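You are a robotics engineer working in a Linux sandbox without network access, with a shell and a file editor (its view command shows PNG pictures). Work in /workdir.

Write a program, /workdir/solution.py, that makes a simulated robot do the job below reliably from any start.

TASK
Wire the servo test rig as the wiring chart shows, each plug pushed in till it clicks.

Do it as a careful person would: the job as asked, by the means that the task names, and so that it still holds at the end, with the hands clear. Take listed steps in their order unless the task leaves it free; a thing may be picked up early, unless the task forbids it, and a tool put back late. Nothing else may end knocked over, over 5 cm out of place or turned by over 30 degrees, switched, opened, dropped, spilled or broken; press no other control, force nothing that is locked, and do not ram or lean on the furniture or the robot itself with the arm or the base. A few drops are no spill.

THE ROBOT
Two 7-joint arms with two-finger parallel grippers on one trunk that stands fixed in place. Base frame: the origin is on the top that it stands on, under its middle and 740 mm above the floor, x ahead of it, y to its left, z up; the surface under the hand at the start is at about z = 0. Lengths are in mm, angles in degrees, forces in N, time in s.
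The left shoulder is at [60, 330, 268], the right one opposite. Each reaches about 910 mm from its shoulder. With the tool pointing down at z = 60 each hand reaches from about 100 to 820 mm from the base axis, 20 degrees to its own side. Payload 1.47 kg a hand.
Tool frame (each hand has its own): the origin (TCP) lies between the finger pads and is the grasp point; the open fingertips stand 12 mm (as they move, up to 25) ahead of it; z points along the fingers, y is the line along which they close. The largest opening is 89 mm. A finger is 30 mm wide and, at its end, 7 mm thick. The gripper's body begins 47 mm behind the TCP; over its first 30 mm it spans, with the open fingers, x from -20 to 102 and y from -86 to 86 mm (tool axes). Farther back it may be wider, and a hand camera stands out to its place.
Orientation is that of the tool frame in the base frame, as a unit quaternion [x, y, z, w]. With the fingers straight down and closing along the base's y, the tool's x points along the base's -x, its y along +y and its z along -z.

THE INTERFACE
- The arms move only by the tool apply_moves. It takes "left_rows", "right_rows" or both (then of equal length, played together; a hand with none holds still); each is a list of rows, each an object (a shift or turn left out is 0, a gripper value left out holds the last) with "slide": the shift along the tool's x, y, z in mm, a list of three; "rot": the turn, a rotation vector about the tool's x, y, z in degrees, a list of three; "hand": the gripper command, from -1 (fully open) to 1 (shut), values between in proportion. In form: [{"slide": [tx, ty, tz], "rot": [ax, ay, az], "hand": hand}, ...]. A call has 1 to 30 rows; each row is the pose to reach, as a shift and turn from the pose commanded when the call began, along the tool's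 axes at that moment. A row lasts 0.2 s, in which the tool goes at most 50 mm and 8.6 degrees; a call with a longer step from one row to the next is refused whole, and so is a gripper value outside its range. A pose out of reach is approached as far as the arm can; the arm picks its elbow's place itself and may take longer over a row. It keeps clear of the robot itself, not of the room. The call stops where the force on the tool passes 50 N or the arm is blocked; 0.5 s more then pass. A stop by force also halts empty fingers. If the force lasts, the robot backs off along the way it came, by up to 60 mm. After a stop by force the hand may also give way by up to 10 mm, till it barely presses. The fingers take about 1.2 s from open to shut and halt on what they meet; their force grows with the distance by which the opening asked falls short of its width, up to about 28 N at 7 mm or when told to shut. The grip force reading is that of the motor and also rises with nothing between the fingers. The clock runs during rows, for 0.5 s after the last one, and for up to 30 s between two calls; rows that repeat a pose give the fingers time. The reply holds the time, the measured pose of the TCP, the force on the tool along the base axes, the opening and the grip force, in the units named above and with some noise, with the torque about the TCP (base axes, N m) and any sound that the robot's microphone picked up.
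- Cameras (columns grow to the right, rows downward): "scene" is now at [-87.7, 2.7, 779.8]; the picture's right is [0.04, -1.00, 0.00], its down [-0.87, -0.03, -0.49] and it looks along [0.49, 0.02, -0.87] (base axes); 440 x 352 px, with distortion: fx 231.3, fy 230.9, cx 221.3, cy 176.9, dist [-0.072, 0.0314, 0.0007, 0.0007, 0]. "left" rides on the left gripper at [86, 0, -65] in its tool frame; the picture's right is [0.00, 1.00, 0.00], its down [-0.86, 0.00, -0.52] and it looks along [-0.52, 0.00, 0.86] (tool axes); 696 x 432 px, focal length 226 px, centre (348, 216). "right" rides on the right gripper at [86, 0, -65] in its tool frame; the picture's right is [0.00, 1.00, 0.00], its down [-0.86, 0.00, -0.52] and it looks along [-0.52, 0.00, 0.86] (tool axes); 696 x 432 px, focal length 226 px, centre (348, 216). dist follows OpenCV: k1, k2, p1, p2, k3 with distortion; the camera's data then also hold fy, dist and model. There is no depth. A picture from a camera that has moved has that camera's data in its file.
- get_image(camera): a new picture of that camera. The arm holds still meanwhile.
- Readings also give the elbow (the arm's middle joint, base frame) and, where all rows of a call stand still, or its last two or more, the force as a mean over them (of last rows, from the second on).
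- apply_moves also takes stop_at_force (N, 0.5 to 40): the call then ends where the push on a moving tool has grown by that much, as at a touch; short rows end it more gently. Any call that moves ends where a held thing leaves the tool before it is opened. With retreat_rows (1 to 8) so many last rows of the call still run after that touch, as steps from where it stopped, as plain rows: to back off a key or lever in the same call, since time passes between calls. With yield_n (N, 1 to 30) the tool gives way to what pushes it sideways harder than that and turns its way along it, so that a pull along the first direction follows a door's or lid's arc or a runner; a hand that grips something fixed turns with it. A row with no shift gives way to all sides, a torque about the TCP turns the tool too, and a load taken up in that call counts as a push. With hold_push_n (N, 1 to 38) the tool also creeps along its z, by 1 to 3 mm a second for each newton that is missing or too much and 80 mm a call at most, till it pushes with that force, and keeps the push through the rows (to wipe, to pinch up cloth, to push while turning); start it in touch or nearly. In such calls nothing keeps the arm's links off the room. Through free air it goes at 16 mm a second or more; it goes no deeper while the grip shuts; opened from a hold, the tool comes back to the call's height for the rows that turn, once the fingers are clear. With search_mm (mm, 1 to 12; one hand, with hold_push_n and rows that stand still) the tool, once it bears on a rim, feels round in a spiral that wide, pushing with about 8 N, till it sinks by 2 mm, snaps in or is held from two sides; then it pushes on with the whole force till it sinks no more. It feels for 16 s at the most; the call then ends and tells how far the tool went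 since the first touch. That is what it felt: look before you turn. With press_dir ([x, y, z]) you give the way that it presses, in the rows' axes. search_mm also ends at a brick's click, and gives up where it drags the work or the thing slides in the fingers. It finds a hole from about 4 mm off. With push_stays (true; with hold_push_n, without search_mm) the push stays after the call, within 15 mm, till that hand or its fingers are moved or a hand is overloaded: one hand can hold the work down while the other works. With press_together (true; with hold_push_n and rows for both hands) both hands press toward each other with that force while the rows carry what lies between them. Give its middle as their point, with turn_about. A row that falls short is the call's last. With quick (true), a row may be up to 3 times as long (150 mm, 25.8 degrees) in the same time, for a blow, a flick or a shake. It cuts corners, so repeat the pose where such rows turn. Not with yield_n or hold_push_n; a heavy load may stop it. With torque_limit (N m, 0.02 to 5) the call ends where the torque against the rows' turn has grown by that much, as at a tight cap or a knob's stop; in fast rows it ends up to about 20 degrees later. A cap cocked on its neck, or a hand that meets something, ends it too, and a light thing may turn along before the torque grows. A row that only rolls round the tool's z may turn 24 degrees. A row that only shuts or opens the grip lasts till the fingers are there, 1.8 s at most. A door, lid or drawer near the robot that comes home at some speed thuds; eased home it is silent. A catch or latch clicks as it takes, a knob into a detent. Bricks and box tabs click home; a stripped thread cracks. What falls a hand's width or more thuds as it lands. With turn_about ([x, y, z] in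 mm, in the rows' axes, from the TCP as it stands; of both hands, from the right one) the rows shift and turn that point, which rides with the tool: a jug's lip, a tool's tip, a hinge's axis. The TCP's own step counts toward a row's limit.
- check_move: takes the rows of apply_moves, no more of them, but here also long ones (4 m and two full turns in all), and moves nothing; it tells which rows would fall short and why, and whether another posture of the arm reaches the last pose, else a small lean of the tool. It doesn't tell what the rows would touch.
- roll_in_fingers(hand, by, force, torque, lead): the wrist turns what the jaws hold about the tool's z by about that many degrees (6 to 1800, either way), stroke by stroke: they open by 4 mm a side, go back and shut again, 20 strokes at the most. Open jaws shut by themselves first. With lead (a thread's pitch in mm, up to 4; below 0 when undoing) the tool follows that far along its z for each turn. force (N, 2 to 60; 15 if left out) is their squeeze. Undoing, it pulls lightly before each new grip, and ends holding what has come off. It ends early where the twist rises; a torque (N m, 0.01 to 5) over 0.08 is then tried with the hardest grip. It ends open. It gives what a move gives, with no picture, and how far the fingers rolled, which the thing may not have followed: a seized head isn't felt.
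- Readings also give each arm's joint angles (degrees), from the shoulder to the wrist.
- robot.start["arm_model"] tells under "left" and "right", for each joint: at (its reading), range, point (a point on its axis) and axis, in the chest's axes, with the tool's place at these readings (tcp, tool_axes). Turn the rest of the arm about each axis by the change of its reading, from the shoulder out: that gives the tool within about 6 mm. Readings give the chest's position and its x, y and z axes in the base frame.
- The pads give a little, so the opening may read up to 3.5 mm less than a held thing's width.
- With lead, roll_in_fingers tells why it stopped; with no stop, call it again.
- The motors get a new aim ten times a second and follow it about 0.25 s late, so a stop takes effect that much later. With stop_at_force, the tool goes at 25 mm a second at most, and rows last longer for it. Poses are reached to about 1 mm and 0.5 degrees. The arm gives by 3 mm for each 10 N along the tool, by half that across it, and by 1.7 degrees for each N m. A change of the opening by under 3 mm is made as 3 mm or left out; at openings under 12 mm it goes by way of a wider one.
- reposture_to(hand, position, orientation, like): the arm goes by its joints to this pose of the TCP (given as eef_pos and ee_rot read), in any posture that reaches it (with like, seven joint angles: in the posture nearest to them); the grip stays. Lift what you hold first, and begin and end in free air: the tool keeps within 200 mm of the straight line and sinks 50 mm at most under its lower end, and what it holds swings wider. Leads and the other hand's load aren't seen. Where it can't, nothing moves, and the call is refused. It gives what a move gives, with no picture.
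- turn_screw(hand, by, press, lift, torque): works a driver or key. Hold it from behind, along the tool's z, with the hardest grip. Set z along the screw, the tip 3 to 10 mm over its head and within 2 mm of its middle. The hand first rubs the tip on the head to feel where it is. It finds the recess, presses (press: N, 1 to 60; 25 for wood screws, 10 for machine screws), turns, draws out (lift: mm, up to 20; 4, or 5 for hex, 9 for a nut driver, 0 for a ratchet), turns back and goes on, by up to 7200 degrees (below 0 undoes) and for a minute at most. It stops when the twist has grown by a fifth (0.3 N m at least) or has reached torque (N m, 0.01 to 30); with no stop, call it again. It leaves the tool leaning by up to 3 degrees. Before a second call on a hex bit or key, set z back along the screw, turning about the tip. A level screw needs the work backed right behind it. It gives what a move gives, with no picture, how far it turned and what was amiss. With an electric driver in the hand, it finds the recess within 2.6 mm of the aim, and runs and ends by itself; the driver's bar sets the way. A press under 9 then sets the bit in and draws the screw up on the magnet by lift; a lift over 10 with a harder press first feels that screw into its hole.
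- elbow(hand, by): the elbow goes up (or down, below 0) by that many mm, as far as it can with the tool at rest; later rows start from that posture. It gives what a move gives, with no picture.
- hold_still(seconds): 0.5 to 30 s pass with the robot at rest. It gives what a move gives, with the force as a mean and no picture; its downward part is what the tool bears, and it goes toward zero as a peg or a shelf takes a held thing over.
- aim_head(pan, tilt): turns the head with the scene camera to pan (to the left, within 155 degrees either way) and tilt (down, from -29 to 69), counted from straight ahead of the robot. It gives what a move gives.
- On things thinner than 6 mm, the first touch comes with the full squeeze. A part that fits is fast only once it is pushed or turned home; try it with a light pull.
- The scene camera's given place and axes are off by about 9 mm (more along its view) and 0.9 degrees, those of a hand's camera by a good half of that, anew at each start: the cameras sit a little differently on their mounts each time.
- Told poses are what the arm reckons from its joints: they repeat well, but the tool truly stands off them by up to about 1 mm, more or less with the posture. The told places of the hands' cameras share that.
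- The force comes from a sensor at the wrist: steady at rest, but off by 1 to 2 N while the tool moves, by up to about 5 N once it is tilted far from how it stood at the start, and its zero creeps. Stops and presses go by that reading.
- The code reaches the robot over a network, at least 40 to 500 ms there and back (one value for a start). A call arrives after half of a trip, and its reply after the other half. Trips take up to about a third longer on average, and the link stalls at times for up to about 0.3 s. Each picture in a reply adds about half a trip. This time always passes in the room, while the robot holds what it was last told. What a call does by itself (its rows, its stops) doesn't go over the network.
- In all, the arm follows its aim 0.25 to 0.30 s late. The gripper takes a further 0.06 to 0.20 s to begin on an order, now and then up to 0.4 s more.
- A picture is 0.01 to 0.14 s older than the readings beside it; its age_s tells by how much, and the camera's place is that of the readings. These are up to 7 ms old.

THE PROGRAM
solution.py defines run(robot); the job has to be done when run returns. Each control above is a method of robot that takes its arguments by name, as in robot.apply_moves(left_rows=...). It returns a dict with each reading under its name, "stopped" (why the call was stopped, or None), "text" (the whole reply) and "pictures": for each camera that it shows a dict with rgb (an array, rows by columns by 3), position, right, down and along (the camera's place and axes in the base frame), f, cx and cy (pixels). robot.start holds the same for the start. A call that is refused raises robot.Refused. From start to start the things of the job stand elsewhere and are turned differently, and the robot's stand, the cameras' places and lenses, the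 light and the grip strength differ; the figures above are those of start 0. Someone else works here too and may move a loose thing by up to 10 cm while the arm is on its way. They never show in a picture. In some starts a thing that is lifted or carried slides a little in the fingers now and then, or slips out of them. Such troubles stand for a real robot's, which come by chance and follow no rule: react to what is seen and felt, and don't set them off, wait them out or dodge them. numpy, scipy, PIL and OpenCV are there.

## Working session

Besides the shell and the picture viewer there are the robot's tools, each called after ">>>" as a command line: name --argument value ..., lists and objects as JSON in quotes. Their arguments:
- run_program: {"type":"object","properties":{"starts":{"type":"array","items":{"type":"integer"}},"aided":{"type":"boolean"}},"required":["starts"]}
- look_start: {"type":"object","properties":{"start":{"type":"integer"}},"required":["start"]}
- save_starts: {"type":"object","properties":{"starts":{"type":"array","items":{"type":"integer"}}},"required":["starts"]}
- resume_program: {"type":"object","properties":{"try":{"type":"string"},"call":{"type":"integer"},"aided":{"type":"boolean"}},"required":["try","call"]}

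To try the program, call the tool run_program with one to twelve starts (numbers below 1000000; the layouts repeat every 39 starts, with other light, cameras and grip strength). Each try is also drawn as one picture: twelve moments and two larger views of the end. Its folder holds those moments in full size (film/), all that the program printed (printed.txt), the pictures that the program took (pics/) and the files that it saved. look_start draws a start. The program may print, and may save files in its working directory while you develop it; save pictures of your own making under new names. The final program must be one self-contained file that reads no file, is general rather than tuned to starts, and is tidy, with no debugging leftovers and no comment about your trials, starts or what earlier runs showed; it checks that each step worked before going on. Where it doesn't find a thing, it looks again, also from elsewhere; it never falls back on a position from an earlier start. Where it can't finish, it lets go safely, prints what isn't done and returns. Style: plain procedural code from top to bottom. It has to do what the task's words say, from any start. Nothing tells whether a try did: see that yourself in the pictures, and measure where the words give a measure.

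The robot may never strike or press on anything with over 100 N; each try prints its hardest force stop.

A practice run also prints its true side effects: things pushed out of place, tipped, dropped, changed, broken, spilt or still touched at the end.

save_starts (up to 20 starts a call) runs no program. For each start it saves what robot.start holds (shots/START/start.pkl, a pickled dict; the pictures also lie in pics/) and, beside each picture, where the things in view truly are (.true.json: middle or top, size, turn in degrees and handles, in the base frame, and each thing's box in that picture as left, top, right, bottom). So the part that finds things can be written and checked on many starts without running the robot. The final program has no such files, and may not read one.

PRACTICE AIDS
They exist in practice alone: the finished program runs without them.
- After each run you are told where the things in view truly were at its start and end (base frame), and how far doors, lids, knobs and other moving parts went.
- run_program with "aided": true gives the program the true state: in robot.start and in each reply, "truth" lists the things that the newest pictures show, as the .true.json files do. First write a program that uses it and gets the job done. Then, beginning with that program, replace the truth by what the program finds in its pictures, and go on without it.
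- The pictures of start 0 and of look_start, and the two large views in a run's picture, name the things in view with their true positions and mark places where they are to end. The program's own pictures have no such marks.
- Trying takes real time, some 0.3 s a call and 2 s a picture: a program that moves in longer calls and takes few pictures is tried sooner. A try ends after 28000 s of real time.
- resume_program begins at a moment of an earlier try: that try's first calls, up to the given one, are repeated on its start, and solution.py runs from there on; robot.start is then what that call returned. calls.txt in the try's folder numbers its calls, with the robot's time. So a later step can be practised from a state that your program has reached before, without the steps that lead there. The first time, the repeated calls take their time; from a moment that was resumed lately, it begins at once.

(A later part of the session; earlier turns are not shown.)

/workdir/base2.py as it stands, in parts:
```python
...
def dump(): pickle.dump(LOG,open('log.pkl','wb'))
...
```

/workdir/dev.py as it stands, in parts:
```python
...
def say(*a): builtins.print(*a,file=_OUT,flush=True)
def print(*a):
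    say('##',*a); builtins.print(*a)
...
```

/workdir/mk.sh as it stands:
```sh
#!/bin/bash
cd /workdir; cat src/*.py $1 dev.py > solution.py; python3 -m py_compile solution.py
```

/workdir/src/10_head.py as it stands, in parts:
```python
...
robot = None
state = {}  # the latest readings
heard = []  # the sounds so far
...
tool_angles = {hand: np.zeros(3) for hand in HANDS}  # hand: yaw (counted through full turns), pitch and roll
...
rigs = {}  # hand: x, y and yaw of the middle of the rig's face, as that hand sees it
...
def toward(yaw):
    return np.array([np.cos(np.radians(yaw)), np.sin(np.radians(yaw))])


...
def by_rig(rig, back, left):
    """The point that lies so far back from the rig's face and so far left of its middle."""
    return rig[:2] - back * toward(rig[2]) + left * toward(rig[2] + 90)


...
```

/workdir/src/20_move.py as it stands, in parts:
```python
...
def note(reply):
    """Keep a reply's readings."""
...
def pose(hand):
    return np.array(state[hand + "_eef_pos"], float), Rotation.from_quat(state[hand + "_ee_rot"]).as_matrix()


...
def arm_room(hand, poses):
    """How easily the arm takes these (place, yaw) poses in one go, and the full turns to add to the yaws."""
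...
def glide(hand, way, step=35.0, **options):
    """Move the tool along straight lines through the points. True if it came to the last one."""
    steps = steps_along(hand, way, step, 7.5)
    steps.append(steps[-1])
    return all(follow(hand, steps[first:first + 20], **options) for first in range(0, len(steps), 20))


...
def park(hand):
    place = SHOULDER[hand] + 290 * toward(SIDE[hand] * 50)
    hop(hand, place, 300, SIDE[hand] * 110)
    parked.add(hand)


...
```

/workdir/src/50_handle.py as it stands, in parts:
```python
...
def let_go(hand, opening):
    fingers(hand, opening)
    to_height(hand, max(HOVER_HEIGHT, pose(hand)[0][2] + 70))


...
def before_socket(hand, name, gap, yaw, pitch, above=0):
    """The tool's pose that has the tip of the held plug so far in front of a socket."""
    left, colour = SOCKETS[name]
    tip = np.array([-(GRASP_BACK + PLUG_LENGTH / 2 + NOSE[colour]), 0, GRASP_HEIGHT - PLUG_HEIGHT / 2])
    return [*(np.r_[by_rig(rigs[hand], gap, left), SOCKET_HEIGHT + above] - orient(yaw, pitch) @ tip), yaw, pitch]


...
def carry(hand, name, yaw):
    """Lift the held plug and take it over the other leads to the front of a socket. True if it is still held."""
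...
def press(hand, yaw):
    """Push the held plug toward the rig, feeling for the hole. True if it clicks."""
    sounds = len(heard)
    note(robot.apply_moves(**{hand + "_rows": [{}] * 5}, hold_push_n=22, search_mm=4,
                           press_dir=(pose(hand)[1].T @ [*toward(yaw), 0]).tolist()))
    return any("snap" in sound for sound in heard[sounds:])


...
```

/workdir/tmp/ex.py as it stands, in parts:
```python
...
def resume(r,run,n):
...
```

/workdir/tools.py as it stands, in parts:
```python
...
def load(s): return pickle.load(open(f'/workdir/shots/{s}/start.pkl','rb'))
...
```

```bash
cd /workdir; ls runs | tail -45; grep -n -B6 -A3 'press<' runs/059_start3028/log.txt | sed -n '/^5[4-9][0-9]\|^6[0-2][0-9]/p' | cut -c1-260 | head -70
```

```text
049_start2183
050_start2184
050_start2204
050_start2212
050_start2214
050_start2216
050_start2217
050_start2222
050_start2243
051_start2204
052_start2204
053_start2204
054_start3003
054_start3004
054_start3005
054_start3006
054_start3007
054_start3008
054_start3009
054_start3010
054_start3011
054_start3012
055_start3013
055_start3014
055_start3015
055_start3016
055_start3017
055_start3018
055_start3019
055_start3020
055_start3021
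055_start3022
056_start3020
057_start3020
058_start3017
059_start3023
059_start3024
059_start3025
059_start3026
059_start3027
059_start3028
059_start3029
059_start3030
059_start3031
059_start3032
566-615 look<grasp<plug_in<first_end PIC 106 right
567-616 follow<glide<lower<grasp r 329.0 -209.9 80.2 yaw 12 F 0.2 0.5 -0.2 w 27.6 0.1 j 46 -25 -158 t 1097.3  
568-617 follow<glide<lower<grasp r 330.1 -211.0 30.6 yaw 13 F 0.1 0.3 0.1 w 27.6 0.0 j 49 -28 -163 t 1100.1  
569-618 fingers<grasp<plug_in<first_end r 330.0 -211.0 30.6 yaw 13 F -0.1 0.1 0.2 w 17.2 28.1 j 49 -28 -163 t 1101.3  
570-619 follow<glide<line_up<carry r 382.3 -212.9 85.0 yaw 0 F 0.1 0.1 -0.2 w 17.2 28.2 j 46 -27 -154 t 1103.6  
571-620 follow<glide<push_in<plug_in r 405.1 -213.1 55.7 yaw 0 pitch 5.2 F 0.2 0.3 -0.4 w 17.2 28.0 j 46 -27 -155 t 1105.2  
572:621 press<push_in<plug_in<first_end r 418.6 -213.4 51.0 yaw 0 pitch -1.0 F -0.8 0.1 -0.4 w 16.8 27.9 j 44 -26 -165 t 1119.4  ['[5.3, -0.3, -3.3]', 'sank']
573-## No click at shoulder OUT; backing off.
574-622 follow<glide<push_in<plug_in r 396.4 -213.1 50.9 yaw 0 pitch -0.9 F 0.2 0.0 -0.2 w 16.8 27.7 j 44 -25 -162 t 1120.8  
575-623 follow<glide<push_in<plug_in r 403.3 -213.2 52.6 yaw 0 pitch 12.1 F 0.0 0.0 -0.1 w 16.8 27.7 j 39 -22 -142 t 1122.4  
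576:624 press<push_in<plug_in<first_end r 417.0 -212.9 45.7 yaw 0 pitch 10.0 F -0.8 0.1 -1.7 w 16.8 27.7 j 39 -22 -151 t 1130.8  ['[4.9, 0.7, -6.0]', 'sank']
577-## No click at shoulder OUT; backing off.
578-625 follow<glide<push_in<plug_in r 394.8 -213.1 46.4 yaw 0 pitch 9.8 F 0.0 0.3 -0.3 w 16.8 28.0 j 39 -21 -146 t 1132.2  
579-626 follow<glide<push_in<plug_in r 407.1 -212.9 56.5 yaw 0 pitch 1.1 F -0.1 0.3 -0.4 w 16.8 28.0 j 42 -23 -161 t 1133.8  
580:627 press<push_in<plug_in<first_end r 420.3 -213.1 51.8 yaw 0 pitch -3.2 F -0.2 0.0 -0.8 w 16.8 28.0 j 40 -22 -166 t 1142.2  ['[5.2, 0.7, -2.7]', 'sank']
581-## No click at shoulder OUT; backing off.
582-628 follow<glide<push_in<plug_in r 397.9 -213.0 51.4 yaw 0 pitch -3.6 F 0.2 0.1 -0.6 w 16.8 27.9 j 40 -22 -164 t 1143.7  
583-629 follow<glide<push_in<plug_in r 401.3 -213.4 51.7 yaw 0 pitch 18.3 F -0.1 0.1 -0.3 w 16.8 28.1 j 25 -12 -119 t 1145.5  
584:630 press<push_in<plug_in<first_end r 416.8 -213.0 42.7 yaw 0 pitch 16.4 F -2.8 -1.4 0.3 w 16.8 28.6 j 24 -11 -128 t 1153.7  ['[5.1, 0.6, -7.7]', 'sank']
585-## No click at shoulder OUT; backing off.
586-631 follow<glide<push_in<plug_in r 394.6 -212.7 42.0 yaw 0 pitch 16.4 F -0.3 0.5 -0.6 w 16.8 27.8 j 24 -11 -122 t 1155.1  
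587-632 follow<glide<to_height<put_down r 394.4 -213.1 85.2 yaw 0 pitch 17.0 F 0.1 0.6 -0.3 w 16.8 28.2 j 30 -13 -134 t 1156.3  
```

```bash
cd /workdir; sed -n '/^55[0-9] /,/^580 /p' runs/059_start3028/log.txt | cut -c1-240 | head -40; echo ------; sed -n '/^425 /,/^447 /p' runs/059_start3031/log.txt | cut -c1-240
```

```text
551 look<view<survey<find_loose_leads PIC 97 left
survey {'yellow': [2]}
plug_in shoulder OUT [ 405. -566.] -16 0 right clear 176.5319158765003
552 reposture<hop<park<travel l 246.0 552.6 300.3 yaw 110 F -0.2 0.3 -0.2 w 88.8 0.1 j -47 -2 -119 t 956.3  
553 reposture<hop<travel<grasp r 401.4 -564.3 189.3 yaw -59 F -0.3 0.5 -0.2 w 88.4 0.1 j -31 -4 -154 t 957.8  
554 follow<glide<hop<travel r 400.7 -565.0 110.7 yaw -15 F -0.4 0.5 0.1 w 88.4 0.0 j 57 -88 -165 t 960.6  
555 fingers<grasp<plug_in<first_end r 400.6 -565.0 110.7 yaw -15 F -0.4 0.2 0.1 w 28.4 0.0 j 57 -88 -165 t 962.2  
557 look<grasp<plug_in<first_end PIC 98 right
558 follow<glide<lower<grasp r 401.9 -565.0 79.7 yaw -19 F -0.2 0.7 0.1 w 28.4 0.1 j 63 -96 -160 t 965.3  
559 follow<glide<lower<grasp r 402.1 -564.2 30.1 yaw -19 F -0.1 -0.1 0.1 w 28.4 0.0 j 72 -109 -156 t 968.0  
560 fingers<grasp<plug_in<first_end r 402.1 -564.3 30.1 yaw -19 F -0.1 0.1 0.1 w 16.8 28.1 j 72 -109 -156 t 969.5  
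561 follow<glide<line_up<carry r 381.9 -213.5 86.1 yaw 0 F -0.3 0.2 -0.1 w 16.8 27.8 j 84 -67 -137 t 974.1  
562 follow<glide<push_in<plug_in r 404.9 -213.5 56.3 yaw 0 pitch 5.0 F 0.0 0.2 -0.4 w 16.8 27.8 j 94 -79 -141 t 975.7  
563 press<push_in<plug_in<first_end r 426.8 -213.0 56.3 yaw 0 pitch -3.8 F -2.8 1.4 -0.4 w 16.8 27.9 j 127 -111 -146 t 982.6  ['[13.9, 0.5, 0.8]', 'sank']
## No click at shoulder OUT; backing off.
564 follow<glide<push_in<plug_in r 404.6 -213.1 56.3 yaw 0 pitch -3.8 F 0.0 0.5 -0.1 w 16.8 27.7 j 117 -100 -150 t 984.1  
565 follow<glide<push_in<plug_in r 403.5 -213.1 53.8 yaw 0 pitch 11.9 F -0.1 0.3 -0.2 w 16.8 27.9 j 80 -65 -131 t 985.9  
566 press<push_in<plug_in<first_end r 427.1 -213.3 42.5 yaw 0 pitch 3.1 F -1.5 0.6 -0.2 w 16.8 28.4 j 80 -60 -173 t 991.9  ['[13.2, 0.4, -9.2]', 'sank']
## No click at shoulder OUT; backing off.
567 follow<glide<push_in<plug_in r 405.1 -212.6 42.0 yaw 0 pitch 3.1 F 0.5 0.5 0.2 w 16.8 28.0 j 85 -65 -163 t 993.3  
568 follow<glide<push_in<plug_in r 407.0 -213.3 57.4 yaw 0 pitch 1.3 F -0.5 0.2 -0.4 w 16.8 28.2 j 83 -65 -158 t 994.9  
569 press<push_in<plug_in<first_end r 425.2 -213.8 57.1 yaw 0 F -9.7 1.2 0.9 w 16.8 27.9 j 78 -60 -167 t 1013.4  ['[0.0, 0.3, 1.0]']
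## No click at shoulder OUT; backing off.
570 follow<glide<push_in<plug_in r 408.1 -213.8 58.2 yaw 0 pitch 0.9 F 0.2 0.7 -0.6 w 16.8 28.2 j 79 -61 -159 t 1014.8  
571 follow<glide<push_in<plug_in r 400.9 -213.7 51.5 yaw 0 pitch 18.2 F -0.3 0.3 0.1 w 17.2 27.9 j 57 -46 -115 t 1016.6  
572 press<push_in<plug_in<first_end r 421.6 -216.1 60.6 yaw 1 pitch 17.5 F -9.8 7.0 -0.2 w 17.2 27.8 j 58 -44 -122 t 1031.4  ['[0.1, -2.2, 9.1]']
## No click at shoulder OUT; backing off.
573 follow<glide<push_in<plug_in r 403.8 -218.8 61.1 yaw 0 pitch 17.9 F -0.3 0.4 -0.1 w 17.2 28.2 j 56 -42 -115 t 1032.8  
574 follow<glide<to_height<put_down r 403.7 -218.8 84.7 yaw 0 pitch 17.9 F 0.2 0.4 -0.8 w 17.2 28.1 j 57 -41 -118 t 1033.8  
575 follow<glide<put_down<plug_in r 332.9 -213.3 84.6 yaw 0 F 0.1 0.0 -0.3 w 17.2 27.8 j 65 -46 -136 t 1035.2  
576 follow<glide<put_down<plug_in r 334.2 -212.5 35.2 yaw 0 F 0.3 -0.1 2.4 w 17.2 27.8 j 72 -54 -141 t 1038.3  ['stopped in row 4 (right hand): the force on the tool changed by as much as was asked']
577 fingers<let_go<plug_in<first_end r 334.2 -212.6 33.9 yaw 0 F -0.1 0.2 -0.2 w 28.1 0.0 j 72 -54 -141 t 1039.3  
578 follow<glide<to_height<let_go r 333.7 -213.0 110.5 yaw 0 F 0.0 0.6 -0.2 w 28.1 0.0 j 63 -43 -135 t 1040.7  
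579 follow<glide<to_height<hop r 333.9 -212.3 190.0 yaw 0 F 0.0 0.5 -0.5 w 28.1 0.1 j 62 -35 -135 t 1042.1  
580 reposture<hop<travel<view r 432.9 -249.8 190.1 yaw -12 F -0.1 0.4 0.0 w 28.1 0.0 j 22 -9 -153 t 1043.7  
------
425 follow<glide<hop<travel r 383.4 -600.1 110.0 yaw -18 F -0.1 -1.1 -0.2 w 88.8 0.1 j 54 -90 -167 t 903.7  
426 fingers<grasp<plug_in<first_end r 384.1 -599.6 110.3 yaw -18 F -0.2 -1.2 -0.1 w 28.4 0.0 j 54 -90 -167 t 905.7  
428 look<grasp<plug_in<first_end PIC 79 right
429 follow<glide<lower<grasp r 385.7 -598.9 79.7 yaw -18 F -0.4 -1.1 -0.2 w 28.4 0.1 j 60 -97 -164 t 910.4  
430 follow<glide<lower<grasp r 385.3 -599.2 30.2 yaw -18 F -0.3 -1.1 0.1 w 28.4 0.0 j 67 -108 -160 t 913.5  
431 fingers<grasp<plug_in<first_end r 385.4 -599.2 30.3 yaw -18 F -0.3 -1.1 -0.3 w 16.7 28.0 j 68 -108 -160 t 915.3  
432 follow<glide<line_up<carry r 383.6 -212.5 85.3 yaw 0 F -0.5 -1.0 -0.5 w 16.7 27.9 j 86 -70 -135 t 920.3  
433 follow<glide<line_up<carry r 382.9 -211.6 85.4 yaw 0 F -0.2 -1.2 -0.2 w 16.7 28.0 j 86 -69 -135 t 921.5  
434 follow<glide<push_in<plug_in r 405.8 -212.8 56.1 yaw 0 pitch 5.0 F -0.5 -1.0 0.0 w 16.7 28.1 j 98 -83 -138 t 923.4  
435 press<push_in<plug_in<first_end r 426.0 -212.1 56.5 yaw 0 pitch -4.5 F -1.5 -0.7 0.2 w 16.7 27.6 j 124 -108 -144 t 930.1  ['[12.9, 0.2, 0.5]', 'sank']
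## No click at shoulder OUT; backing off.
436 follow<glide<push_in<plug_in r 404.2 -211.7 56.1 yaw 0 pitch -4.5 F 0.1 -1.5 -0.2 w 16.7 27.6 j 116 -100 -146 t 931.9  
437 follow<glide<push_in<plug_in r 402.9 -212.6 54.1 yaw 0 pitch 11.9 F -0.5 -1.3 -0.1 w 16.7 27.4 j 82 -68 -130 t 934.0  
438 press<push_in<plug_in<first_end r 426.0 -212.0 39.5 yaw 0 pitch 3.1 F -1.8 -1.0 0.0 w 17.3 27.6 j 78 -58 -175 t 942.1  ['[15.0, 0.7, -12.9]', 'sank']
## No click at shoulder OUT; backing off.
439 follow<glide<push_in<plug_in r 404.0 -212.0 40.0 yaw 0 pitch 3.0 F 0.0 -1.1 0.7 w 17.3 27.9 j 83 -63 -165 t 943.8  
440 follow<glide<push_in<plug_in r 407.0 -212.2 56.5 yaw 0 pitch 1.1 F -0.2 -1.4 0.0 w 17.3 27.8 j 86 -67 -159 t 945.8  
441 press<push_in<plug_in<first_end r 424.1 -212.8 55.5 yaw 0 pitch 0.8 F -10.0 0.6 3.4 w 17.3 28.1 j 80 -61 -168 t 964.4  ['[0.1, -0.8, 0.2]']
## No click at shoulder OUT; backing off.
442 follow<glide<push_in<plug_in r 405.9 -213.8 56.6 yaw 0 pitch 1.1 F -0.3 -0.8 -0.2 w 17.3 28.1 j 81 -63 -158 t 966.1  
443 follow<glide<push_in<plug_in r 401.3 -211.9 51.4 yaw 0 pitch 17.9 F -0.6 -1.1 0.1 w 17.3 28.2 j 59 -48 -114 t 968.3  
444 press<push_in<plug_in<first_end r 420.8 -221.5 53.5 yaw 0 pitch 18.1 F -1.0 -0.1 -0.4 w 17.3 27.3 j 59 -48 -122 t 978.8  ['[-0.2, -9.4, 3.1]', 'stopped in row 5 (right hand): the force on the tool passed its limit at 50 N (the readings 
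## No click at shoulder OUT; backing off.
445 follow<glide<push_in<plug_in r 399.0 -220.9 53.5 yaw 0 pitch 17.9 F 0.2 -0.8 0.2 w 17.3 27.7 j 57 -46 -114 t 980.6  
446 follow<glide<to_height<put_down r 398.8 -221.1 84.1 yaw 0 pitch 18.0 F -0.2 -1.1 -0.5 w 17.3 27.7 j 57 -44 -119 t 982.0  
447 follow<glide<put_down<plug_in r 332.3 -212.3 84.5 yaw 0 F -0.2 -1.0 -0.7 w 17.3 28.2 j 67 -49 -135 t 983.8  
```

```bash
cd /workdir; cat > tmp/pst.py <<'E'
import re,glob,sys,numpy as np
rows=[]
pat=re.compile(r'^(\d+) (\S+) ([lr]) (\S+) (\S+) (\S+) yaw (-?\d+)(?: pitch (\S+))? F (\S+) (\S+) (\S+) w (\S+) (\S+) j (-?\d+) (-?\d+) (-?\d+) t (\S+)(.*)')
for f in sorted(glob.glob('runs/0[3-6]*/log.txt')):
    prev=None; name=None; k=0; hd=None
    for l in open(f):
        if l.startswith('plug_in'):
            m=re.match(r'plug_in (\w+ \w+) \[(.*?)\] (-?\d+)',l)
            if m: name=m[1]; k=0; hd=(m[2].split(),int(m[3]))
        m=pat.match(l)
        if not m: continue
        if m[2].startswith('press<push_in') and prev:
            d=re.search(r"\[(-?[\d.]+), (-?[\d.]+), (-?[\d.]+)\]",m[18])
            d=[float(x) for x in d.groups()] if d else [np.nan]*3
            rows.append(dict(run=f[5:-8],n=int(m[1]),name=name,k=k,hand=m[3],y=float(m[5]),p0=float(prev[8] or 0),p1=float(m[8] or 0),j0=[int(prev[i]) for i in (14,15,16)],j1=[int(m[i]) for i in (14,15,16)],d=d,click='snap' in m[18],w=float(m[12]),w0=float(prev[12]),hd=hd,dx=float(m[4])-float(prev[4]),dz=float(m[6])-float(prev[6])))
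            k+=1
        prev=m
import pickle; pickle.dump(rows,open('tmp/press.pkl','wb'))
print(len(rows),sum(r['click'] for r in rows))
first=[r for r in rows if r['k']==0]
print(len(first),sum(r['click'] for r in first))
for i,r in enumerate(rows):
    if (not r['click'] or r['k']>0) and r['run']>='040' and r['run'] not in('059_start3028','059_start3031'): print(r['run'],r['n'],r['name'],r['k'],r['hand'],r['p0'],r['p1'],r['j0'],r['j1'],r['d'],r['click'],r['w0'])
E
python3 tmp/pst.py
```

```text
941 799
834 785
040_start1117 326 controller CAMERA 0 r 5.3 -1.8 [41, 6, -125] [36, 9, -130] [3.0, 1.6, 3.1] False 17.2
040_start1117 332 controller CAMERA 1 r 1.3 -7.0 [36, 10, -130] [32, 12, -136] [9.9, 0.6, 3.9] True 17.2
040_start1119 326 controller CAMERA 0 r 5.2 2.2 [162, -120, -106] [160, -117, -108] [3.5, -0.1, 1.7] False 16.8
040_start1119 332 controller CAMERA 1 r 1.0 -2.5 [157, -115, -108] [158, -115, -111] [8.1, 0.1, 1.4] True 17.3
040_start1146 258 stop OUT 0 l 5.3 2.6 [49, -14, -142] [47, -13, -147] [5.6, 0.3, 3.6] False 17.1
040_start1146 264 stop OUT 1 l 1.0 -6.3 [46, -12, -148] [40, -9, -160] [5.5, 1.9, 4.4] False 17.1
040_start1146 270 stop OUT 2 l 10.2 6.7 [45, -10, -132] [42, -8, -142] [9.6, 0.0, 3.0] True 16.7
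041_start1122 280 battery OUT 0 l 5.3 3.2 [84, -82, -138] [85, -82, -140] [-0.3, 8.9, 7.5] False 16.8
041_start1122 286 battery OUT 1 l 0.9 -4.2 [89, -86, -143] [102, -96, -146] [10.3, 0.0, 2.2] True 16.8
041_start1127 417 controller BUS 0 r 4.9 -4.7 [93, -50, -154] [79, -42, -162] [10.6, -0.3, 4.7] False 17.2
041_start1127 423 controller BUS 1 r 0.9 -6.8 [85, -43, -154] [74, -38, -161] [13.0, -0.2, 3.5] True 17.2
041_start1159 216 stop IN 0 l 4.8 1.0 [43, -21, -154] [41, -21, -161] [7.9, 0.3, 2.2] False 16.8
041_start1159 222 stop IN 1 l 0.0 -3.1 [41, -20, -158] [40, -20, -165] [9.4, 0.6, 1.9] True 16.8
049_start2177 289 stop IN 0 l 5.3 1.0 [107, -89, -132] [122, -104, -131] [3.5, -0.9, -5.1] False 17.1
049_start2177 295 stop IN 1 l 0.8 -7.4 [112, -94, -136] [124, -106, -139] [7.2, 0.8, -3.1] False 16.8
049_start2177 301 stop IN 2 l 9.8 2.5 [100, -83, -129] [128, -111, -133] [9.1, 0.6, -10.3] False 16.8
050_start2184 510 shoulder OUT 0 r 5.2 2.5 [118, -96, -116] [122, -99, -120] [6.5, -0.7, 3.3] False 16.8
050_start2184 516 shoulder OUT 1 r 0.0 -2.1 [120, -97, -120] [124, -100, -123] [5.6, -0.4, 2.7] False 16.8
050_start2184 522 shoulder OUT 2 r 10.0 5.6 [116, -95, -111] [122, -100, -117] [13.7, -0.1, 4.0] True 16.8
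050_start2216 210 stop IN 0 l 5.0 2.1 [106, -87, -141] [122, -103, -143] [5.8, 0.3, 2.5] False 16.7
050_start2216 216 stop IN 1 l 1.0 -3.6 [114, -95, -142] [126, -108, -141] [10.0, -0.2, 2.0] True 16.7
050_start2217 256 stop IN 0 l 5.0 4.2 [46, -24, -154] [44, -22, -157] [3.1, -0.1, 0.6] False 16.8
050_start2217 262 stop IN 1 l 1.1 -5.2 [44, -22, -158] [41, -22, -166] [9.6, 0.2, 2.6] True 16.8
055_start3017 312 controller CAMERA 0 r 4.8 4.5 [175, -88, -83] [176, -89, -86] [354.9, -300.1, 293.0] False 17.1
055_start3017 315 controller CAMERA 1 r 1.0 0.0 [175, -88, -86] [176, -88, -87] [355.1, -300.8, 293.0] False 17.1
055_start3017 318 controller CAMERA 2 r 10.0 4.1 [175, -91, -81] [176, -91, -86] [354.1, -300.1, 305.9] True 16.8
055_start3018 245 stop OUT 0 l 5.0 0.0 [46, -11, -141] [42, -9, -149] [5.7, -0.8, 4.3] False 17.3
055_start3018 248 stop OUT 1 l 1.4 -5.9 [43, -8, -147] [39, -6, -152] [4.0, -0.8, 4.5] False 16.7
055_start3018 251 stop OUT 2 l 10.1 6.2 [42, -7, -131] [39, -5, -140] [9.8, -0.6, 3.6] True 16.7
055_start3020 643 shoulder IN 0 r 4.8 4.4 [42, -4, -137] [39, -2, -139] [0.1, 0.0, 0.7] False 16.7
055_start3020 646 shoulder IN 1 r 0.9 0.8 [38, -1, -142] [35, 1, -145] [0.0, -0.1, 0.6] False 16.7
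055_start3020 649 shoulder IN 2 r 10.0 10.0 [39, -1, -127] [36, 1, -130] [0.0, -0.4, 0.8] False 16.7
055_start3020 741 controller BUS 0 l 4.9 -0.8 [45, -8, -139] [40, -5, -146] [6.2, -0.9, 6.4] False 16.7
055_start3020 744 controller BUS 1 l 1.1 -4.7 [41, -4, -143] [37, -3, -150] [5.8, 0.4, 6.2] False 16.7
055_start3020 747 controller BUS 2 l 10.3 7.9 [43, -5, -127] [40, -3, -134] [6.0, -0.8, 7.0] False 17.2
055_start3020 772 controller BUS 0 l 4.7 0.0 [37, 1, -137] [33, 2, -145] [6.1, -0.5, 5.8] False 16.7
055_start3020 775 controller BUS 1 l 1.1 -5.0 [34, 3, -142] [30, 4, -149] [5.2, 0.3, 6.0] False 16.7
055_start3020 778 controller BUS 2 l 10.1 8.1 [35, 2, -126] [32, 4, -133] [6.6, -0.1, 5.2] False 16.7
055_start3020 825 controller BUS 0 l 5.2 1.8 [35, 2, -136] [32, 3, -142] [5.4, 0.3, 5.7] False 16.7
055_start3020 828 controller BUS 1 l 1.1 -5.7 [33, 4, -141] [28, 6, -151] [5.7, 1.4, 6.9] False 16.7
055_start3020 831 controller BUS 2 l 9.9 7.2 [33, 4, -126] [30, 6, -133] [6.8, -0.7, 6.6] False 16.7
055_start3020 856 controller BUS 0 l 5.0 2.3 [36, 1, -136] [34, 2, -143] [5.3, 0.1, 5.2] False 16.7
055_start3020 859 controller BUS 1 l 1.0 -7.3 [34, 3, -142] [29, 5, -149] [6.1, -0.5, 6.7] False 16.7
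055_start3020 862 controller BUS 2 l 9.9 8.0 [35, 3, -127] [32, 4, -133] [6.4, -0.4, 5.4] False 16.7
055_start3020 887 controller BUS 0 l 5.0 2.5 [45, -7, -139] [42, -6, -144] [5.3, 0.4, 5.6] False 17.2
055_start3020 890 controller BUS 1 l 1.0 -6.6 [42, -5, -144] [36, -2, -153] [6.2, 0.7, 7.8] False 16.7
055_start3020 893 controller BUS 2 l 10.0 7.7 [42, -4, -128] [39, -2, -134] [6.7, -0.9, 6.0] False 16.7
055_start3020 936 controller BUS 0 l 4.7 1.3 [45, -7, -139] [42, -6, -145] [5.7, 0.5, 5.7] False 17.2
055_start3020 939 controller BUS 1 l 1.1 -5.0 [42, -5, -143] [38, -4, -150] [5.7, -0.2, 6.1] False 16.7
055_start3020 942 controller BUS 2 l 10.0 8.1 [43, -5, -128] [40, -4, -134] [6.8, -0.1, 5.0] False 16.7
055_start3020 967 controller BUS 0 l 4.9 3.0 [36, 1, -137] [35, 1, -140] [5.1, -1.0, 3.2] False 17.2
055_start3020 970 controller BUS 1 l 1.1 -6.2 [34, 2, -142] [31, 4, -149] [5.9, -0.4, 5.7] False 17.2
055_start3020 973 controller BUS 2 l 9.9 8.3 [36, 2, -128] [34, 3, -132] [6.7, -0.2, 4.6] False 16.7
055_start3020 998 controller BUS 0 l 5.0 2.2 [45, -8, -138] [42, -6, -145] [5.6, -0.1, 5.4] False 16.7
055_start3020 1001 controller BUS 1 l 1.1 -5.3 [42, -5, -143] [38, -4, -148] [5.7, -1.6, 6.5] False 16.7
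055_start3020 1004 controller BUS 2 l 10.0 8.0 [43, -6, -128] [40, -4, -135] [6.8, 0.0, 5.1] False 16.7
058_start3017 5 None 0 r 5.2 4.9 [175, -90, -84] [175, -91, -86] [354.0, -301.0, 305.1] False 17.1
058_start3017 8 None 1 r 12.1 7.6 [176, -93, -79] [175, -93, -83] [352.1, -301.0, 319.1] False 17.1
```

```bash
cd /workdir; cat > tmp/pst2.py <<'E'
import pickle,numpy as np
rows=pickle.load(open('tmp/press.pkl','rb'))
for nm in ('shoulder OUT','shoulder IN','elbow IN','stop IN'):
    print(nm)
    R=[r for r in rows if r['name']==nm and r['k']==0 and r['run']>='040']
    R.sort(key=lambda r:r['j0'][0])
    for r in R:
        if nm=='shoulder OUT' or (nm!='elbow IN' and r['j0'][0]>60): print(' ',r['run'][:3],r['run'][9:],r['n'],r['hand'],r['p1'],r['j0'],r['j1'],r['d'],'' if r['click'] else 'MISS',r['hd'][1])
E
python3 tmp/pst2.py
```

```text
shoulder OUT
  049 2160 468 r -1.9 [-68, 86, 153] [-81, 94, 156] [12.1, 0.1, 3.3]  19
  055 3013 456 r -1.9 [-68, 86, 153] [-82, 94, 156] [14.4, -0.2, 4.6]  11
  059 3030 436 r -2.5 [-68, 86, 153] [-82, 94, 156] [12.4, 0.1, 3.3]  0
  040 1119 470 r -1.5 [-67, 86, 153] [-80, 94, 156] [11.5, -0.1, 2.7]  -7
  040 1146 634 r -1.7 [-67, 86, 153] [-81, 94, 156] [13.2, 0.3, 3.4]  12
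  055 3014 435 r -2.1 [-67, 86, 153] [-81, 94, 156] [11.6, 0.2, 3.3]  -2
  055 3018 443 r -2.1 [-67, 86, 153] [-81, 94, 156] [12.8, -0.4, 3.4]  12
  041 1129 470 r -1.3 [-65, 89, 151] [-75, 92, 152] [13.8, 0.8, 4.0]  14
  050 2214 462 r -2.3 [-65, 90, 156] [-77, 95, 157] [13.3, -0.4, 3.4]  5
  055 3021 438 r -1.7 [-65, 90, 155] [-76, 94, 157] [12.9, -0.2, 3.4]  4
  059 3028 726 r 2.7 [-65, 90, 154] [-72, 95, 154] [3.8, 1.4, -7.3] MISS 7
  059 3028 947 r -1.4 [-65, 90, 155] [-76, 96, 156] [5.3, 1.2, -4.5] MISS 4
  050 2216 466 r -1.1 [-64, 90, 155] [-76, 94, 157] [11.8, 0.0, 2.9]  4
  055 3016 463 r -1.7 [-64, 90, 155] [-76, 95, 157] [13.3, 0.3, 3.2]  5
  059 3031 656 r 1.5 [-64, 90, 155] [-73, 95, 156] [4.2, 1.4, -6.4] MISS 5
  059 3031 877 r 0.0 [-64, 90, 155] [-74, 96, 156] [4.6, 1.0, -6.2] MISS -1
  049 2183 520 r -1.7 [2, 17, -158] [1, 16, -162] [13.1, -0.6, 3.1]  -129
  059 3031 993 r 4.1 [42, -24, -156] [42, -22, -157] [0.2, 4.3, 5.5] MISS 2
  059 3028 784 r 0.0 [43, -25, -154] [42, -24, -163] [4.8, 0.9, -5.1] MISS 4
  059 3028 842 r -5.2 [43, -25, -156] [41, -23, -167] [9.1, 0.7, -1.7] MISS 4
  059 3028 1005 r -1.9 [43, -25, -156] [42, -24, -165] [5.7, 0.4, -2.7] MISS 4
  059 3028 1063 r 0.0 [43, -25, -155] [41, -23, -164] [4.7, 1.1, -6.3] MISS 2
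  059 3031 714 r 0.0 [43, -24, -155] [41, -22, -163] [4.3, 0.5, -7.4] MISS 2
  059 3031 772 r -1.6 [43, -24, -156] [41, -22, -165] [5.1, 0.1, -5.7] MISS 4
  059 3031 935 r 4.5 [43, -24, -155] [41, -23, -157] [0.2, -0.5, 0.8] MISS 2
  059 3031 551 r 4.2 [44, -26, -155] [44, -24, -156] [0.3, 3.8, 2.1] MISS 11
  059 3028 621 r -1.0 [46, -27, -155] [44, -26, -165] [5.3, -0.3, -3.3] MISS 13
  059 3031 493 r 4.5 [46, -27, -154] [44, -26, -156] [0.2, 1.4, 2.7] MISS 14
  057 3020 481 r -0.9 [70, -36, -147] [64, -33, -157] [11.9, 0.1, 3.1]  -21
  041 1125 682 r -4.4 [82, -64, -149] [75, -57, -174] [15.1, -0.1, 2.2]  -24
  059 3027 443 r -1.7 [90, -56, -154] [80, -48, -163] [13.1, 0.1, 3.3]  -12
  059 3028 563 r -3.8 [94, -79, -141] [127, -111, -146] [13.9, 0.5, 0.8] MISS -16
  040 1116 470 r -1.3 [95, -60, -155] [83, -52, -165] [13.0, -0.3, 3.3]  -8
  050 2217 684 r -2.4 [95, -79, -141] [125, -109, -148] [15.5, -0.4, 3.1]  -17
  059 3025 691 r 0.0 [97, -62, -157] [85, -53, -166] [11.0, -0.1, 2.3]  -9
  049 2178 503 r 0.0 [98, -83, -138] [117, -101, -143] [12.3, -0.3, 2.6]  -18
  059 3031 435 r -4.5 [98, -83, -138] [124, -108, -144] [12.9, 0.2, 0.5] MISS -18
  050 2222 472 r -4.5 [100, -86, -134] [120, -104, -140] [14.2, -0.1, 3.7]  -21
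  049 2154 515 r 0.0 [101, -87, -129] [113, -98, -135] [12.6, -0.1, 2.9]  -10
  050 2212 462 r -1.9 [101, -87, -129] [114, -99, -135] [12.0, 0.1, 3.4]  -15
  059 3026 529 r -1.5 [102, -87, -130] [115, -100, -135] [11.7, 0.0, 2.8]  -11
  059 3032 434 r -1.5 [102, -88, -128] [114, -98, -134] [13.1, -0.6, 3.2]  -12
  040 1113 465 r -1.9 [103, -89, -121] [113, -97, -127] [12.1, 0.1, 3.5]  -3
  040 1117 468 r -1.6 [103, -89, -122] [113, -97, -128] [13.0, -0.3, 3.4]  -4
  041 1122 632 r -1.5 [103, -89, -120] [112, -96, -127] [12.8, -0.1, 3.3]  -4
  041 1126 474 r -0.9 [103, -89, -121] [112, -96, -127] [12.9, 0.0, 3.2]  -7
  041 1127 491 r -4.2 [103, -89, -122] [115, -98, -130] [13.6, -0.2, 4.6]  -7
  041 1159 659 r -4.1 [103, -89, -126] [116, -100, -133] [13.0, -0.4, 4.2]  -11
  049 2177 627 r -1.3 [103, -89, -126] [114, -98, -131] [11.4, -0.2, 2.8]  -8
  055 3015 434 r -1.0 [103, -89, -122] [112, -97, -128] [12.7, -0.1, 2.9]  -4
  055 3019 438 r -1.8 [103, -89, -125] [114, -98, -131] [13.0, -0.2, 3.2]  -9
  059 3024 437 r -1.9 [103, -89, -120] [113, -97, -126] [13.0, 0.3, 3.2]  -5
  041 1123 473 r -4.6 [104, -90, -116] [114, -96, -126] [14.3, -0.2, 5.1]  -2
  049 2175 466 r -1.4 [104, -90, -120] [112, -96, -126] [11.4, 0.0, 3.0]  -6
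  055 3022 468 r -0.9 [104, -90, -120] [111, -96, -126] [14.0, 0.2, 4.2]  -5
  050 2184 510 r 2.5 [118, -96, -116] [122, -99, -120] [6.5, -0.7, 3.3] MISS 6
  050 2243 582 r -1.4 [118, -95, -117] [125, -101, -123] [12.1, 0.2, 3.2]  -1
  040 1118 476 r -1.6 [120, -97, -128] [130, -107, -131] [12.7, -0.3, 3.2]  -6
  041 1151 480 r -1.5 [120, -97, -128] [129, -106, -131] [11.8, -0.3, 3.2]  -6
  049 2145 517 r 0.0 [120, -96, -130] [130, -107, -132] [12.5, 0.2, 3.0]  -7
  059 3023 575 r -1.3 [121, -98, -127] [129, -106, -130] [11.9, -0.3, 3.0]  -3
  059 3029 448 r -1.1 [122, -98, -134] [132, -109, -134] [11.6, 0.0, 3.0]  -7
  050 2204 604 r -1.4 [128, -103, -141] [136, -112, -137] [13.0, 0.0, 3.4]  -10
  055 3017 456 r -1.6 [146, -115, -124] [146, -116, -128] [12.8, -0.5, 3.2]  -2
shoulder IN
elbow IN
stop IN
  041 1127 190 l 0.0 [65, -44, -154] [63, -42, -164] [10.5, -0.1, 3.1]  -28
  055 3019 185 l -1.7 [66, -44, -152] [63, -42, -167] [10.6, 0.6, 2.9]  -16
  049 2183 190 l -1.6 [68, -46, -153] [65, -44, -169] [10.3, 0.6, 3.2]  -22
  050 2222 189 l 0.0 [70, -48, -153] [67, -46, -166] [11.2, 0.5, 2.9]  -24
  040 1116 190 l -1.9 [80, -80, -145] [97, -94, -152] [12.2, 0.3, 3.5]  -11
  059 3027 186 l -1.9 [80, -80, -144] [96, -94, -151] [10.4, 0.0, 2.5]  -12
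  049 2154 193 l -1.7 [81, -59, -151] [76, -55, -169] [11.2, 0.3, 2.8]  -20
  055 3017 187 l -1.3 [81, -82, -141] [95, -93, -147] [9.5, 0.1, 2.8]  22
  055 3020 396 l -2.1 [82, -83, -139] [95, -93, -145] [10.9, 0.1, 3.4]  -18
  057 3020 223 l 1.0 [82, -83, -140] [92, -90, -146] [8.8, 0.8, 2.2]  -18
  059 3025 295 l 0.0 [82, -82, -140] [94, -92, -145] [11.1, -0.1, 2.8]  13
  055 3016 185 l -2.8 [85, -64, -151] [78, -58, -174] [11.8, 0.5, 1.6]  -12
  059 3029 189 l -1.1 [93, -85, -132] [106, -96, -137] [9.2, -0.5, 2.7]  2
  049 2145 262 l -1.0 [94, -86, -131] [106, -96, -137] [9.5, 0.1, 2.7]  -10
  050 2184 255 l 0.0 [94, -86, -131] [104, -94, -136] [9.9, 0.3, 2.9]  -8
  055 3018 202 l 0.0 [96, -66, -156] [85, -57, -167] [10.2, 0.1, 2.4]  -52
  040 1146 211 l -2.6 [101, -70, -160] [87, -59, -170] [12.1, -0.1, 4.5]  -53
  050 2216 210 l 2.1 [106, -87, -141] [122, -103, -143] [5.8, 0.3, 2.5] MISS -52
  049 2177 289 l 1.0 [107, -89, -132] [122, -104, -131] [3.5, -0.9, -5.1] MISS -64
  049 2160 213 l -1.0 [138, -111, -133] [141, -115, -133] [11.3, -0.2, 3.0]  -51
```

```bash
cd /workdir; cat > ex15.py <<'E'
def plugat(tag,hand,c):
    T=robot.get_image(camera=hand)['truth']; p=pose(hand)[0]
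    say(tag,np.round(p,1),np.round(tool_angles[hand],1),'elbow',state[hand+'_elbow'],state[hand+'_joint angles'],[(np.round(q['centre'],1).tolist(),q['tilt'],round(q['yaw']+90),q['top_z']) for q in T if 'plug' in q['name'] and q['name'][0]==c and np.linalg.norm(q['centre'][:2]-p[:2])<40])
def run(r):
    resume(r,'059_start3028',0)
    hand='right'; name='shoulder OUT'
    yaw=rigs[hand][2]+arm_room(hand,[(by_rig(rigs[hand],50,-212),0)])[1]
    say(tool_angles[hand],yaw)
    plugat('held',hand,'y')
    carry(hand,name,yaw); plugat('carried',hand,'y')
    pitch,lift=5,0
    glide(hand,[before_socket(hand, name, gap, yaw, pitch, lift + above) for gap, above in ((20, 6), (10, 0), (4, 0))],step=15)
    plugat('before',hand,'y')
    for k in range(3):
        ok=press(hand,yaw); plugat('after %s'%ok,hand,'y')
        if ok: break
    let_go(hand,28); plugat('free',hand,'y'); park(hand)
E
cat exr.py ex15.py > tmp/ex.py; ./mk.sh tmp/ex.py
```

```text
(no output)
```

>>> resume_program --try "059_start3028" --call 560 --aided true

```text
start 3028: the program ran to its end; ended at 1000 s after 15 calls; force stops 1, the hardest at 54 N; side effects: none; picture: runs/060_start3028/film.png
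truly, at the start (base frame, mm): power lead middle [241.0, 31.0, 3.0]; power plug middle [348.0, 30.0, 7.0], turned -113.0 degrees; power plug middle [317.0, -44.0, 7.0], turned -113.0 degrees; bus lead middle [256.0, 139.0, 3.0]; bus plug middle [357.0, 179.0, 7.0], turned -90.0 degrees; bus plug middle [357.0, 99.0, 7.0], turned -90.0 degrees; camera lead middle [244.0, -198.0, 4.0]; camera plug middle [346.0, -229.0, 7.0], turned -126.0 degrees; camera plug middle [297.0, -291.0, 7.0], turned -131.0 degrees; power lead middle [288.0, 240.0, 3.0]; power plug middle [356.0, 322.0, 7.0], turned -62.0 degrees; power plug middle [394.0, 252.0, 7.0], turned -62.0 degrees; bus lead middle [232.0, -137.0, 4.0]; bus plug middle [329.0, -91.0, 7.0], turned -85.0 degrees; bus plug middle [336.0, -169.0, 7.0], turned -88.0 degrees; wiring chart middle [626.0, -5.0, 133.0], turned -92.0 degrees
truly, at the end (base frame, mm): power lead middle [332.0, 110.0, 19.0]; power plug middle [429.0, 146.0, 36.0], turned -90.0 degrees; power plug middle [429.0, 73.0, 36.0], turned -90.0 degrees; bus lead middle [334.0, -97.0, 20.0]; bus plug middle [430.0, -27.0, 36.0], turned -90.0 degrees; bus plug middle [430.0, -168.0, 36.0], turned -90.0 degrees; camera lead middle [334.0, -40.0, 22.0]; camera plug middle [428.0, -101.0, 36.0], turned 90.0 degrees; camera plug middle [428.0, 23.0, 36.0], turned 90.0 degrees; power lead middle [332.0, 236.0, 19.0]; power plug middle [429.0, 278.0, 36.0], turned -90.0 degrees; power plug middle [429.0, 194.0, 36.0], turned -90.0 degrees; bus lead middle [306.0, -280.0, 12.0]; bus plug middle [430.0, -212.0, 36.0], turned -90.0 degrees; bus plug middle [323.0, -430.0, 7.0], turned -156.0 degrees; spare wheel middle [360.0, -770.0, 13.0], turned 40.0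 degrees
```

```bash
cd /workdir; cut -c1-420 runs/060_start3028/log.txt
```

```text
[-19.00029401  -0.20718632  -0.15089026] -0.08465789700154436
1 plugat PIC 0 right
held [ 401.9 -564.6   30. ] [-19.   -0.2  -0.2] elbow [47.8, -532.0, 485.9] [72.4, -38.6, -108.6, 136.1, -56.0, 45.8, -155.8] []
2 follow<glide<line_up<carry r 382.1 -212.7 86.2 yaw 0 F -0.1 0.4 -0.3 w 16.8 28.1 j 84 -67 -137 t 974.2  
3 plugat PIC 1 right
carried [ 382.1 -212.7   86.2] [ 0.1 -0.1  0.2] elbow [99.1, -425.9, 547.1] [84.4, -22.1, -67.4, 152.1, -31.6, 41.2, -136.8] []
4 follow<glide r 405.5 -213.9 57.0 yaw 0 pitch 5.0 F -0.1 0.3 -0.4 w 16.8 28.1 j 95 -79 -140 t 976.0  
5 plugat PIC 2 right
before [ 405.5 -213.9   57. ] [-0.1  5.   0. ] elbow [114.8, -369.2, 558.1] [94.7, -10.4, -79.3, 153.6, -27.3, 25.9, -140.5] []
6 press r 427.3 -213.4 57.3 yaw 0 pitch -3.2 F -2.0 1.0 -1.0 w 16.8 27.9 j 125 -109 -147 t 982.0  ['[14.8, 0.2, 1.5]', 'sank']
7 plugat PIC 3 right
after False [ 427.3 -213.4   57.3] [-0.  -3.2 -0.2] elbow [152.1, -376.0, 547.2] [124.6, -14.5, -108.9, 142.6, -21.6, 37.8, -146.7] []
8 press r 428.1 -213.5 58.9 yaw 0 pitch -0.9 F -7.4 -2.2 8.6 w 16.8 27.6 j 120 -105 -146 t 992.4  ['[1.1, 0.1, 1.5]', 'heard: snap', 'stopped in row 5 (right hand): the force on the tool passed its limit at 54 N (the readings are from after the stop)']
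9 plugat PIC 4 right
after True [ 428.1 -213.5   58.9] [-0.2 -0.9  0.1] elbow [146.0, -375.9, 549.0] [120.3, -13.8, -104.9, 144.4, -23.0, 35.0, -145.5] []
10 fingers<let_go r 428.3 -213.7 59.1 yaw 0 pitch -0.9 F -0.9 0.6 0.6 w 28.1 0.2 j 120 -105 -146 t 993.7  
11 follow<glide<to_height<let_go r 428.3 -213.5 128.3 yaw 0 pitch -0.9 F -0.3 0.3 -0.3 w 28.1 0.1 j 89 -70 -144 t 994.9  
12 plugat PIC 5 right
free [ 428.3 -213.5  128.3] [-0.2 -0.9  0.2] elbow [108.0, -413.0, 550.0] [88.7, -19.6, -70.4, 141.0, -24.0, 49.2, -144.0] []
13 follow<glide<to_height<hop r 428.5 -213.7 190.1 yaw 0 pitch -1.0 F -0.2 0.1 0.0 w 28.1 0.0 j 82 -60 -142 t 996.2  
14 reposture<hop<park r 384.6 -425.0 245.0 yaw -65 F -0.3 0.6 -0.2 w 28.1 0.0 j -15 -1 -131 t 998.9  
15 reposture<hop<park r 246.2 -552.1 300.1 yaw -109 F -0.2 0.1 0.2 w 28.1 0.1 j -47 -2 -119 t 1000.4  
```

```bash
cd /workdir; cat > exh.py <<'E'
def plugat(tag,hand,c):
    T=robot.get_image(camera='scene')['truth']; p=pose(hand)[0]
    say(tag,np.round(p,1),np.round(tool_angles[hand],1),'elbow',state[hand+'_elbow'],state[hand+'_joint angles'],[(np.round(q['centre'],1).tolist(),q['tilt'],round(q['yaw']+90),q['top_z']) for q in T if 'plug' in q['name'] and q['name'][0]==c and np.linalg.norm(q['centre'][:2]-p[:2])<40])
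def shove(hand,yaw,n=22,rows=5):
    sounds = len(heard)
    note(robot.apply_moves(**{hand + "_rows": [{}] * rows}, hold_push_n=n,
                           press_dir=(pose(hand)[1].T @ [*toward(yaw), 0]).tolist()))
    return any("snap" in sound for sound in heard[sounds:])
E
cat > ex15.py <<'E'
def run(r):
    resume(r,'059_start3028',0)
    hand='right'; name='shoulder OUT'
    yaw=rigs[hand][2]+arm_room(hand,[(by_rig(rigs[hand],50,-212),0)])[1]
    carry(hand,name,yaw)
    pitch,lift=5,0
    glide(hand,[before_socket(hand, name, gap, yaw, pitch, lift + above) for gap, above in ((20, 6), (10, 0), (4, 0))],step=15)
    plugat('before',hand,'b')
    ok=press(hand,yaw); plugat('after %s'%ok,hand,'b')
    for k in range(2):
        if ok: break
        ok=shove(hand,yaw); plugat('after %s'%ok,hand,'b')
    let_go(hand,28); plugat('free',hand,'b'); park(hand)
E
cat exr.py exh.py ex15.py > tmp/ex.py; ./mk.sh tmp/ex.py
```

```text
(no output)
```

>>> resume_program --try "059_start3028" --call 560 --aided true

```text
start 3028: the program ran to its end; ended at 976 s after 3 calls; force stops 0; side effects: rig lead4 a is still touched; picture: runs/061_start3028/film.png
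truly, at the start (base frame, mm): power lead middle [241.0, 31.0, 3.0]; power plug middle [348.0, 30.0, 7.0], turned -113.0 degrees; power plug middle [317.0, -44.0, 7.0], turned -113.0 degrees; bus lead middle [256.0, 139.0, 3.0]; bus plug middle [357.0, 179.0, 7.0], turned -90.0 degrees; bus plug middle [357.0, 99.0, 7.0], turned -90.0 degrees; camera lead middle [244.0, -198.0, 4.0]; camera plug middle [346.0, -229.0, 7.0], turned -126.0 degrees; camera plug middle [297.0, -291.0, 7.0], turned -131.0 degrees; power lead middle [288.0, 240.0, 3.0]; power plug middle [356.0, 322.0, 7.0], turned -62.0 degrees; power plug middle [394.0, 252.0, 7.0], turned -62.0 degrees; bus lead middle [232.0, -137.0, 4.0]; bus plug middle [329.0, -91.0, 7.0], turned -85.0 degrees; bus plug middle [336.0, -169.0, 7.0], turned -88.0 degrees; wiring chart middle [626.0, -5.0, 133.0], turned -92.0 degrees
truly, at the end (base frame, mm): power lead middle [332.0, 110.0, 19.0]; power plug middle [429.0, 146.0, 36.0], turned -90.0 degrees; power plug middle [429.0, 73.0, 36.0], turned -90.0 degrees; bus lead middle [334.0, -97.0, 20.0]; bus plug middle [430.0, -27.0, 36.0], turned -90.0 degrees; bus plug middle [430.0, -168.0, 36.0], turned -90.0 degrees; camera lead middle [334.0, -40.0, 22.0]; camera plug middle [428.0, -101.0, 36.0], turned 90.0 degrees; camera plug middle [428.0, 23.0, 36.0], turned 90.0 degrees; power lead middle [332.0, 236.0, 19.0]; power plug middle [429.0, 278.0, 36.0], turned -90.0 degrees; power plug middle [429.0, 194.0, 36.0], turned -90.0 degrees; bus lead middle [292.0, -283.0, 9.0]; bus plug middle [413.0, -212.0, 35.0], turned -90.0 degrees; bus plug middle [316.0, -432.0, 7.0], turned -155.0 degrees; wiring chart middle [626.0, -5.0, 133.0], turned -92.0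 degrees

    plugat('before',hand,'b')
    ~~~~~~^^^^^^^^^^^^^^^^^^^
  File "solution.py", line 1254, in plugat
    say(tag,np.round(p,1),np.round(tool_angles[hand],1),'elbow',state[hand+'_elbow'],state[hand+'_joint angles'],[(np.round(q['centre'],1).tolist(),q['tilt'],round(q['yaw']+90),q['top_z']) for q in T if 'plug' in q['name'] and q['name'][0]==c and np.linalg.norm(q['centre'][:2]-p[:2])<40])
                                                                                                                                                                                 ~^^^^^^^^^
KeyError: 'top_z'
```

```bash
cd /workdir; cut -c1-420 runs/061_start3028/log.txt
```

```text
1 follow<glide<line_up<carry r 382.1 -213.5 85.9 yaw 0 F 0.1 0.1 -0.5 w 16.8 27.7 j 84 -68 -137 t 974.1  
2 follow<glide r 404.8 -213.0 57.2 yaw 0 pitch 5.3 F -0.1 0.3 -0.1 w 16.8 27.9 j 94 -78 -140 t 975.8  
3 plugat PIC 0 scene
Traceback (most recent call last):
  File "solution.py", line 1308, in run
    try: _run(Spy(r))
         ~~~~^^^^^^^^
  File "solution.py", line 1267, in run
    plugat('before',hand,'b')
    ~~~~~~^^^^^^^^^^^^^^^^^^^
  File "solution.py", line 1254, in plugat
    say(tag,np.round(p,1),np.round(tool_angles[hand],1),'elbow',state[hand+'_elbow'],state[hand+'_joint angles'],[(np.round(q['centre'],1).tolist(),q['tilt'],round(q['yaw']+90),q['top_z']) for q in T if 'plug' in q['name'] and q['name'][0]==c and np.linalg.norm(q['centre'][:2]-p[:2])<40])
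                                                                                                                                                                                 ~^^^^^^^^^
KeyError: 'top_z'
```

```bash
cd /workdir; sed -i "s/,q\['top_z'\])/)/" exh.py; cat exr.py exh.py ex15.py > tmp/ex.py; ./mk.sh tmp/ex.py
```

```text
(no output)
```

>>> resume_program --try "059_start3028" --call 560 --aided true

```text
start 3028: the program ran to its end; ended at 994 s after 15 calls; force stops 0; side effects: none; picture: runs/062_start3028/film.png
truly, at the start (base frame, mm): power lead middle [241.0, 31.0, 3.0]; power plug middle [348.0, 30.0, 7.0], turned -113.0 degrees; power plug middle [317.0, -44.0, 7.0], turned -113.0 degrees; bus lead middle [256.0, 139.0, 3.0]; bus plug middle [357.0, 179.0, 7.0], turned -90.0 degrees; bus plug middle [357.0, 99.0, 7.0], turned -90.0 degrees; camera lead middle [244.0, -198.0, 4.0]; camera plug middle [346.0, -229.0, 7.0], turned -126.0 degrees; camera plug middle [297.0, -291.0, 7.0], turned -131.0 degrees; power lead middle [288.0, 240.0, 3.0]; power plug middle [356.0, 322.0, 7.0], turned -62.0 degrees; power plug middle [394.0, 252.0, 7.0], turned -62.0 degrees; bus lead middle [232.0, -137.0, 4.0]; bus plug middle [329.0, -91.0, 7.0], turned -85.0 degrees; bus plug middle [336.0, -169.0, 7.0], turned -88.0 degrees; wiring chart middle [626.0, -5.0, 133.0], turned -92.0 degrees
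truly, at the end (base frame, mm): power lead middle [332.0, 110.0, 19.0]; power plug middle [429.0, 146.0, 36.0], turned -90.0 degrees; power plug middle [429.0, 73.0, 36.0], turned -90.0 degrees; bus lead middle [334.0, -97.0, 20.0]; bus plug middle [430.0, -27.0, 36.0], turned -90.0 degrees; bus plug middle [430.0, -168.0, 36.0], turned -90.0 degrees; camera lead middle [334.0, -40.0, 22.0]; camera plug middle [428.0, -101.0, 36.0], turned 90.0 degrees; camera plug middle [428.0, 23.0, 36.0], turned 90.0 degrees; power lead middle [332.0, 236.0, 19.0]; power plug middle [429.0, 278.0, 36.0], turned -90.0 degrees; power plug middle [429.0, 194.0, 36.0], turned -90.0 degrees; bus lead middle [301.0, -282.0, 10.0]; bus plug middle [424.0, -212.0, 35.0], turned -89.0 degrees; bus plug middle [319.0, -432.0, 7.0], turned -157.0 degrees; spare wheel middle [360.0, -770.0, 13.0], turned 40.0 degrees
```

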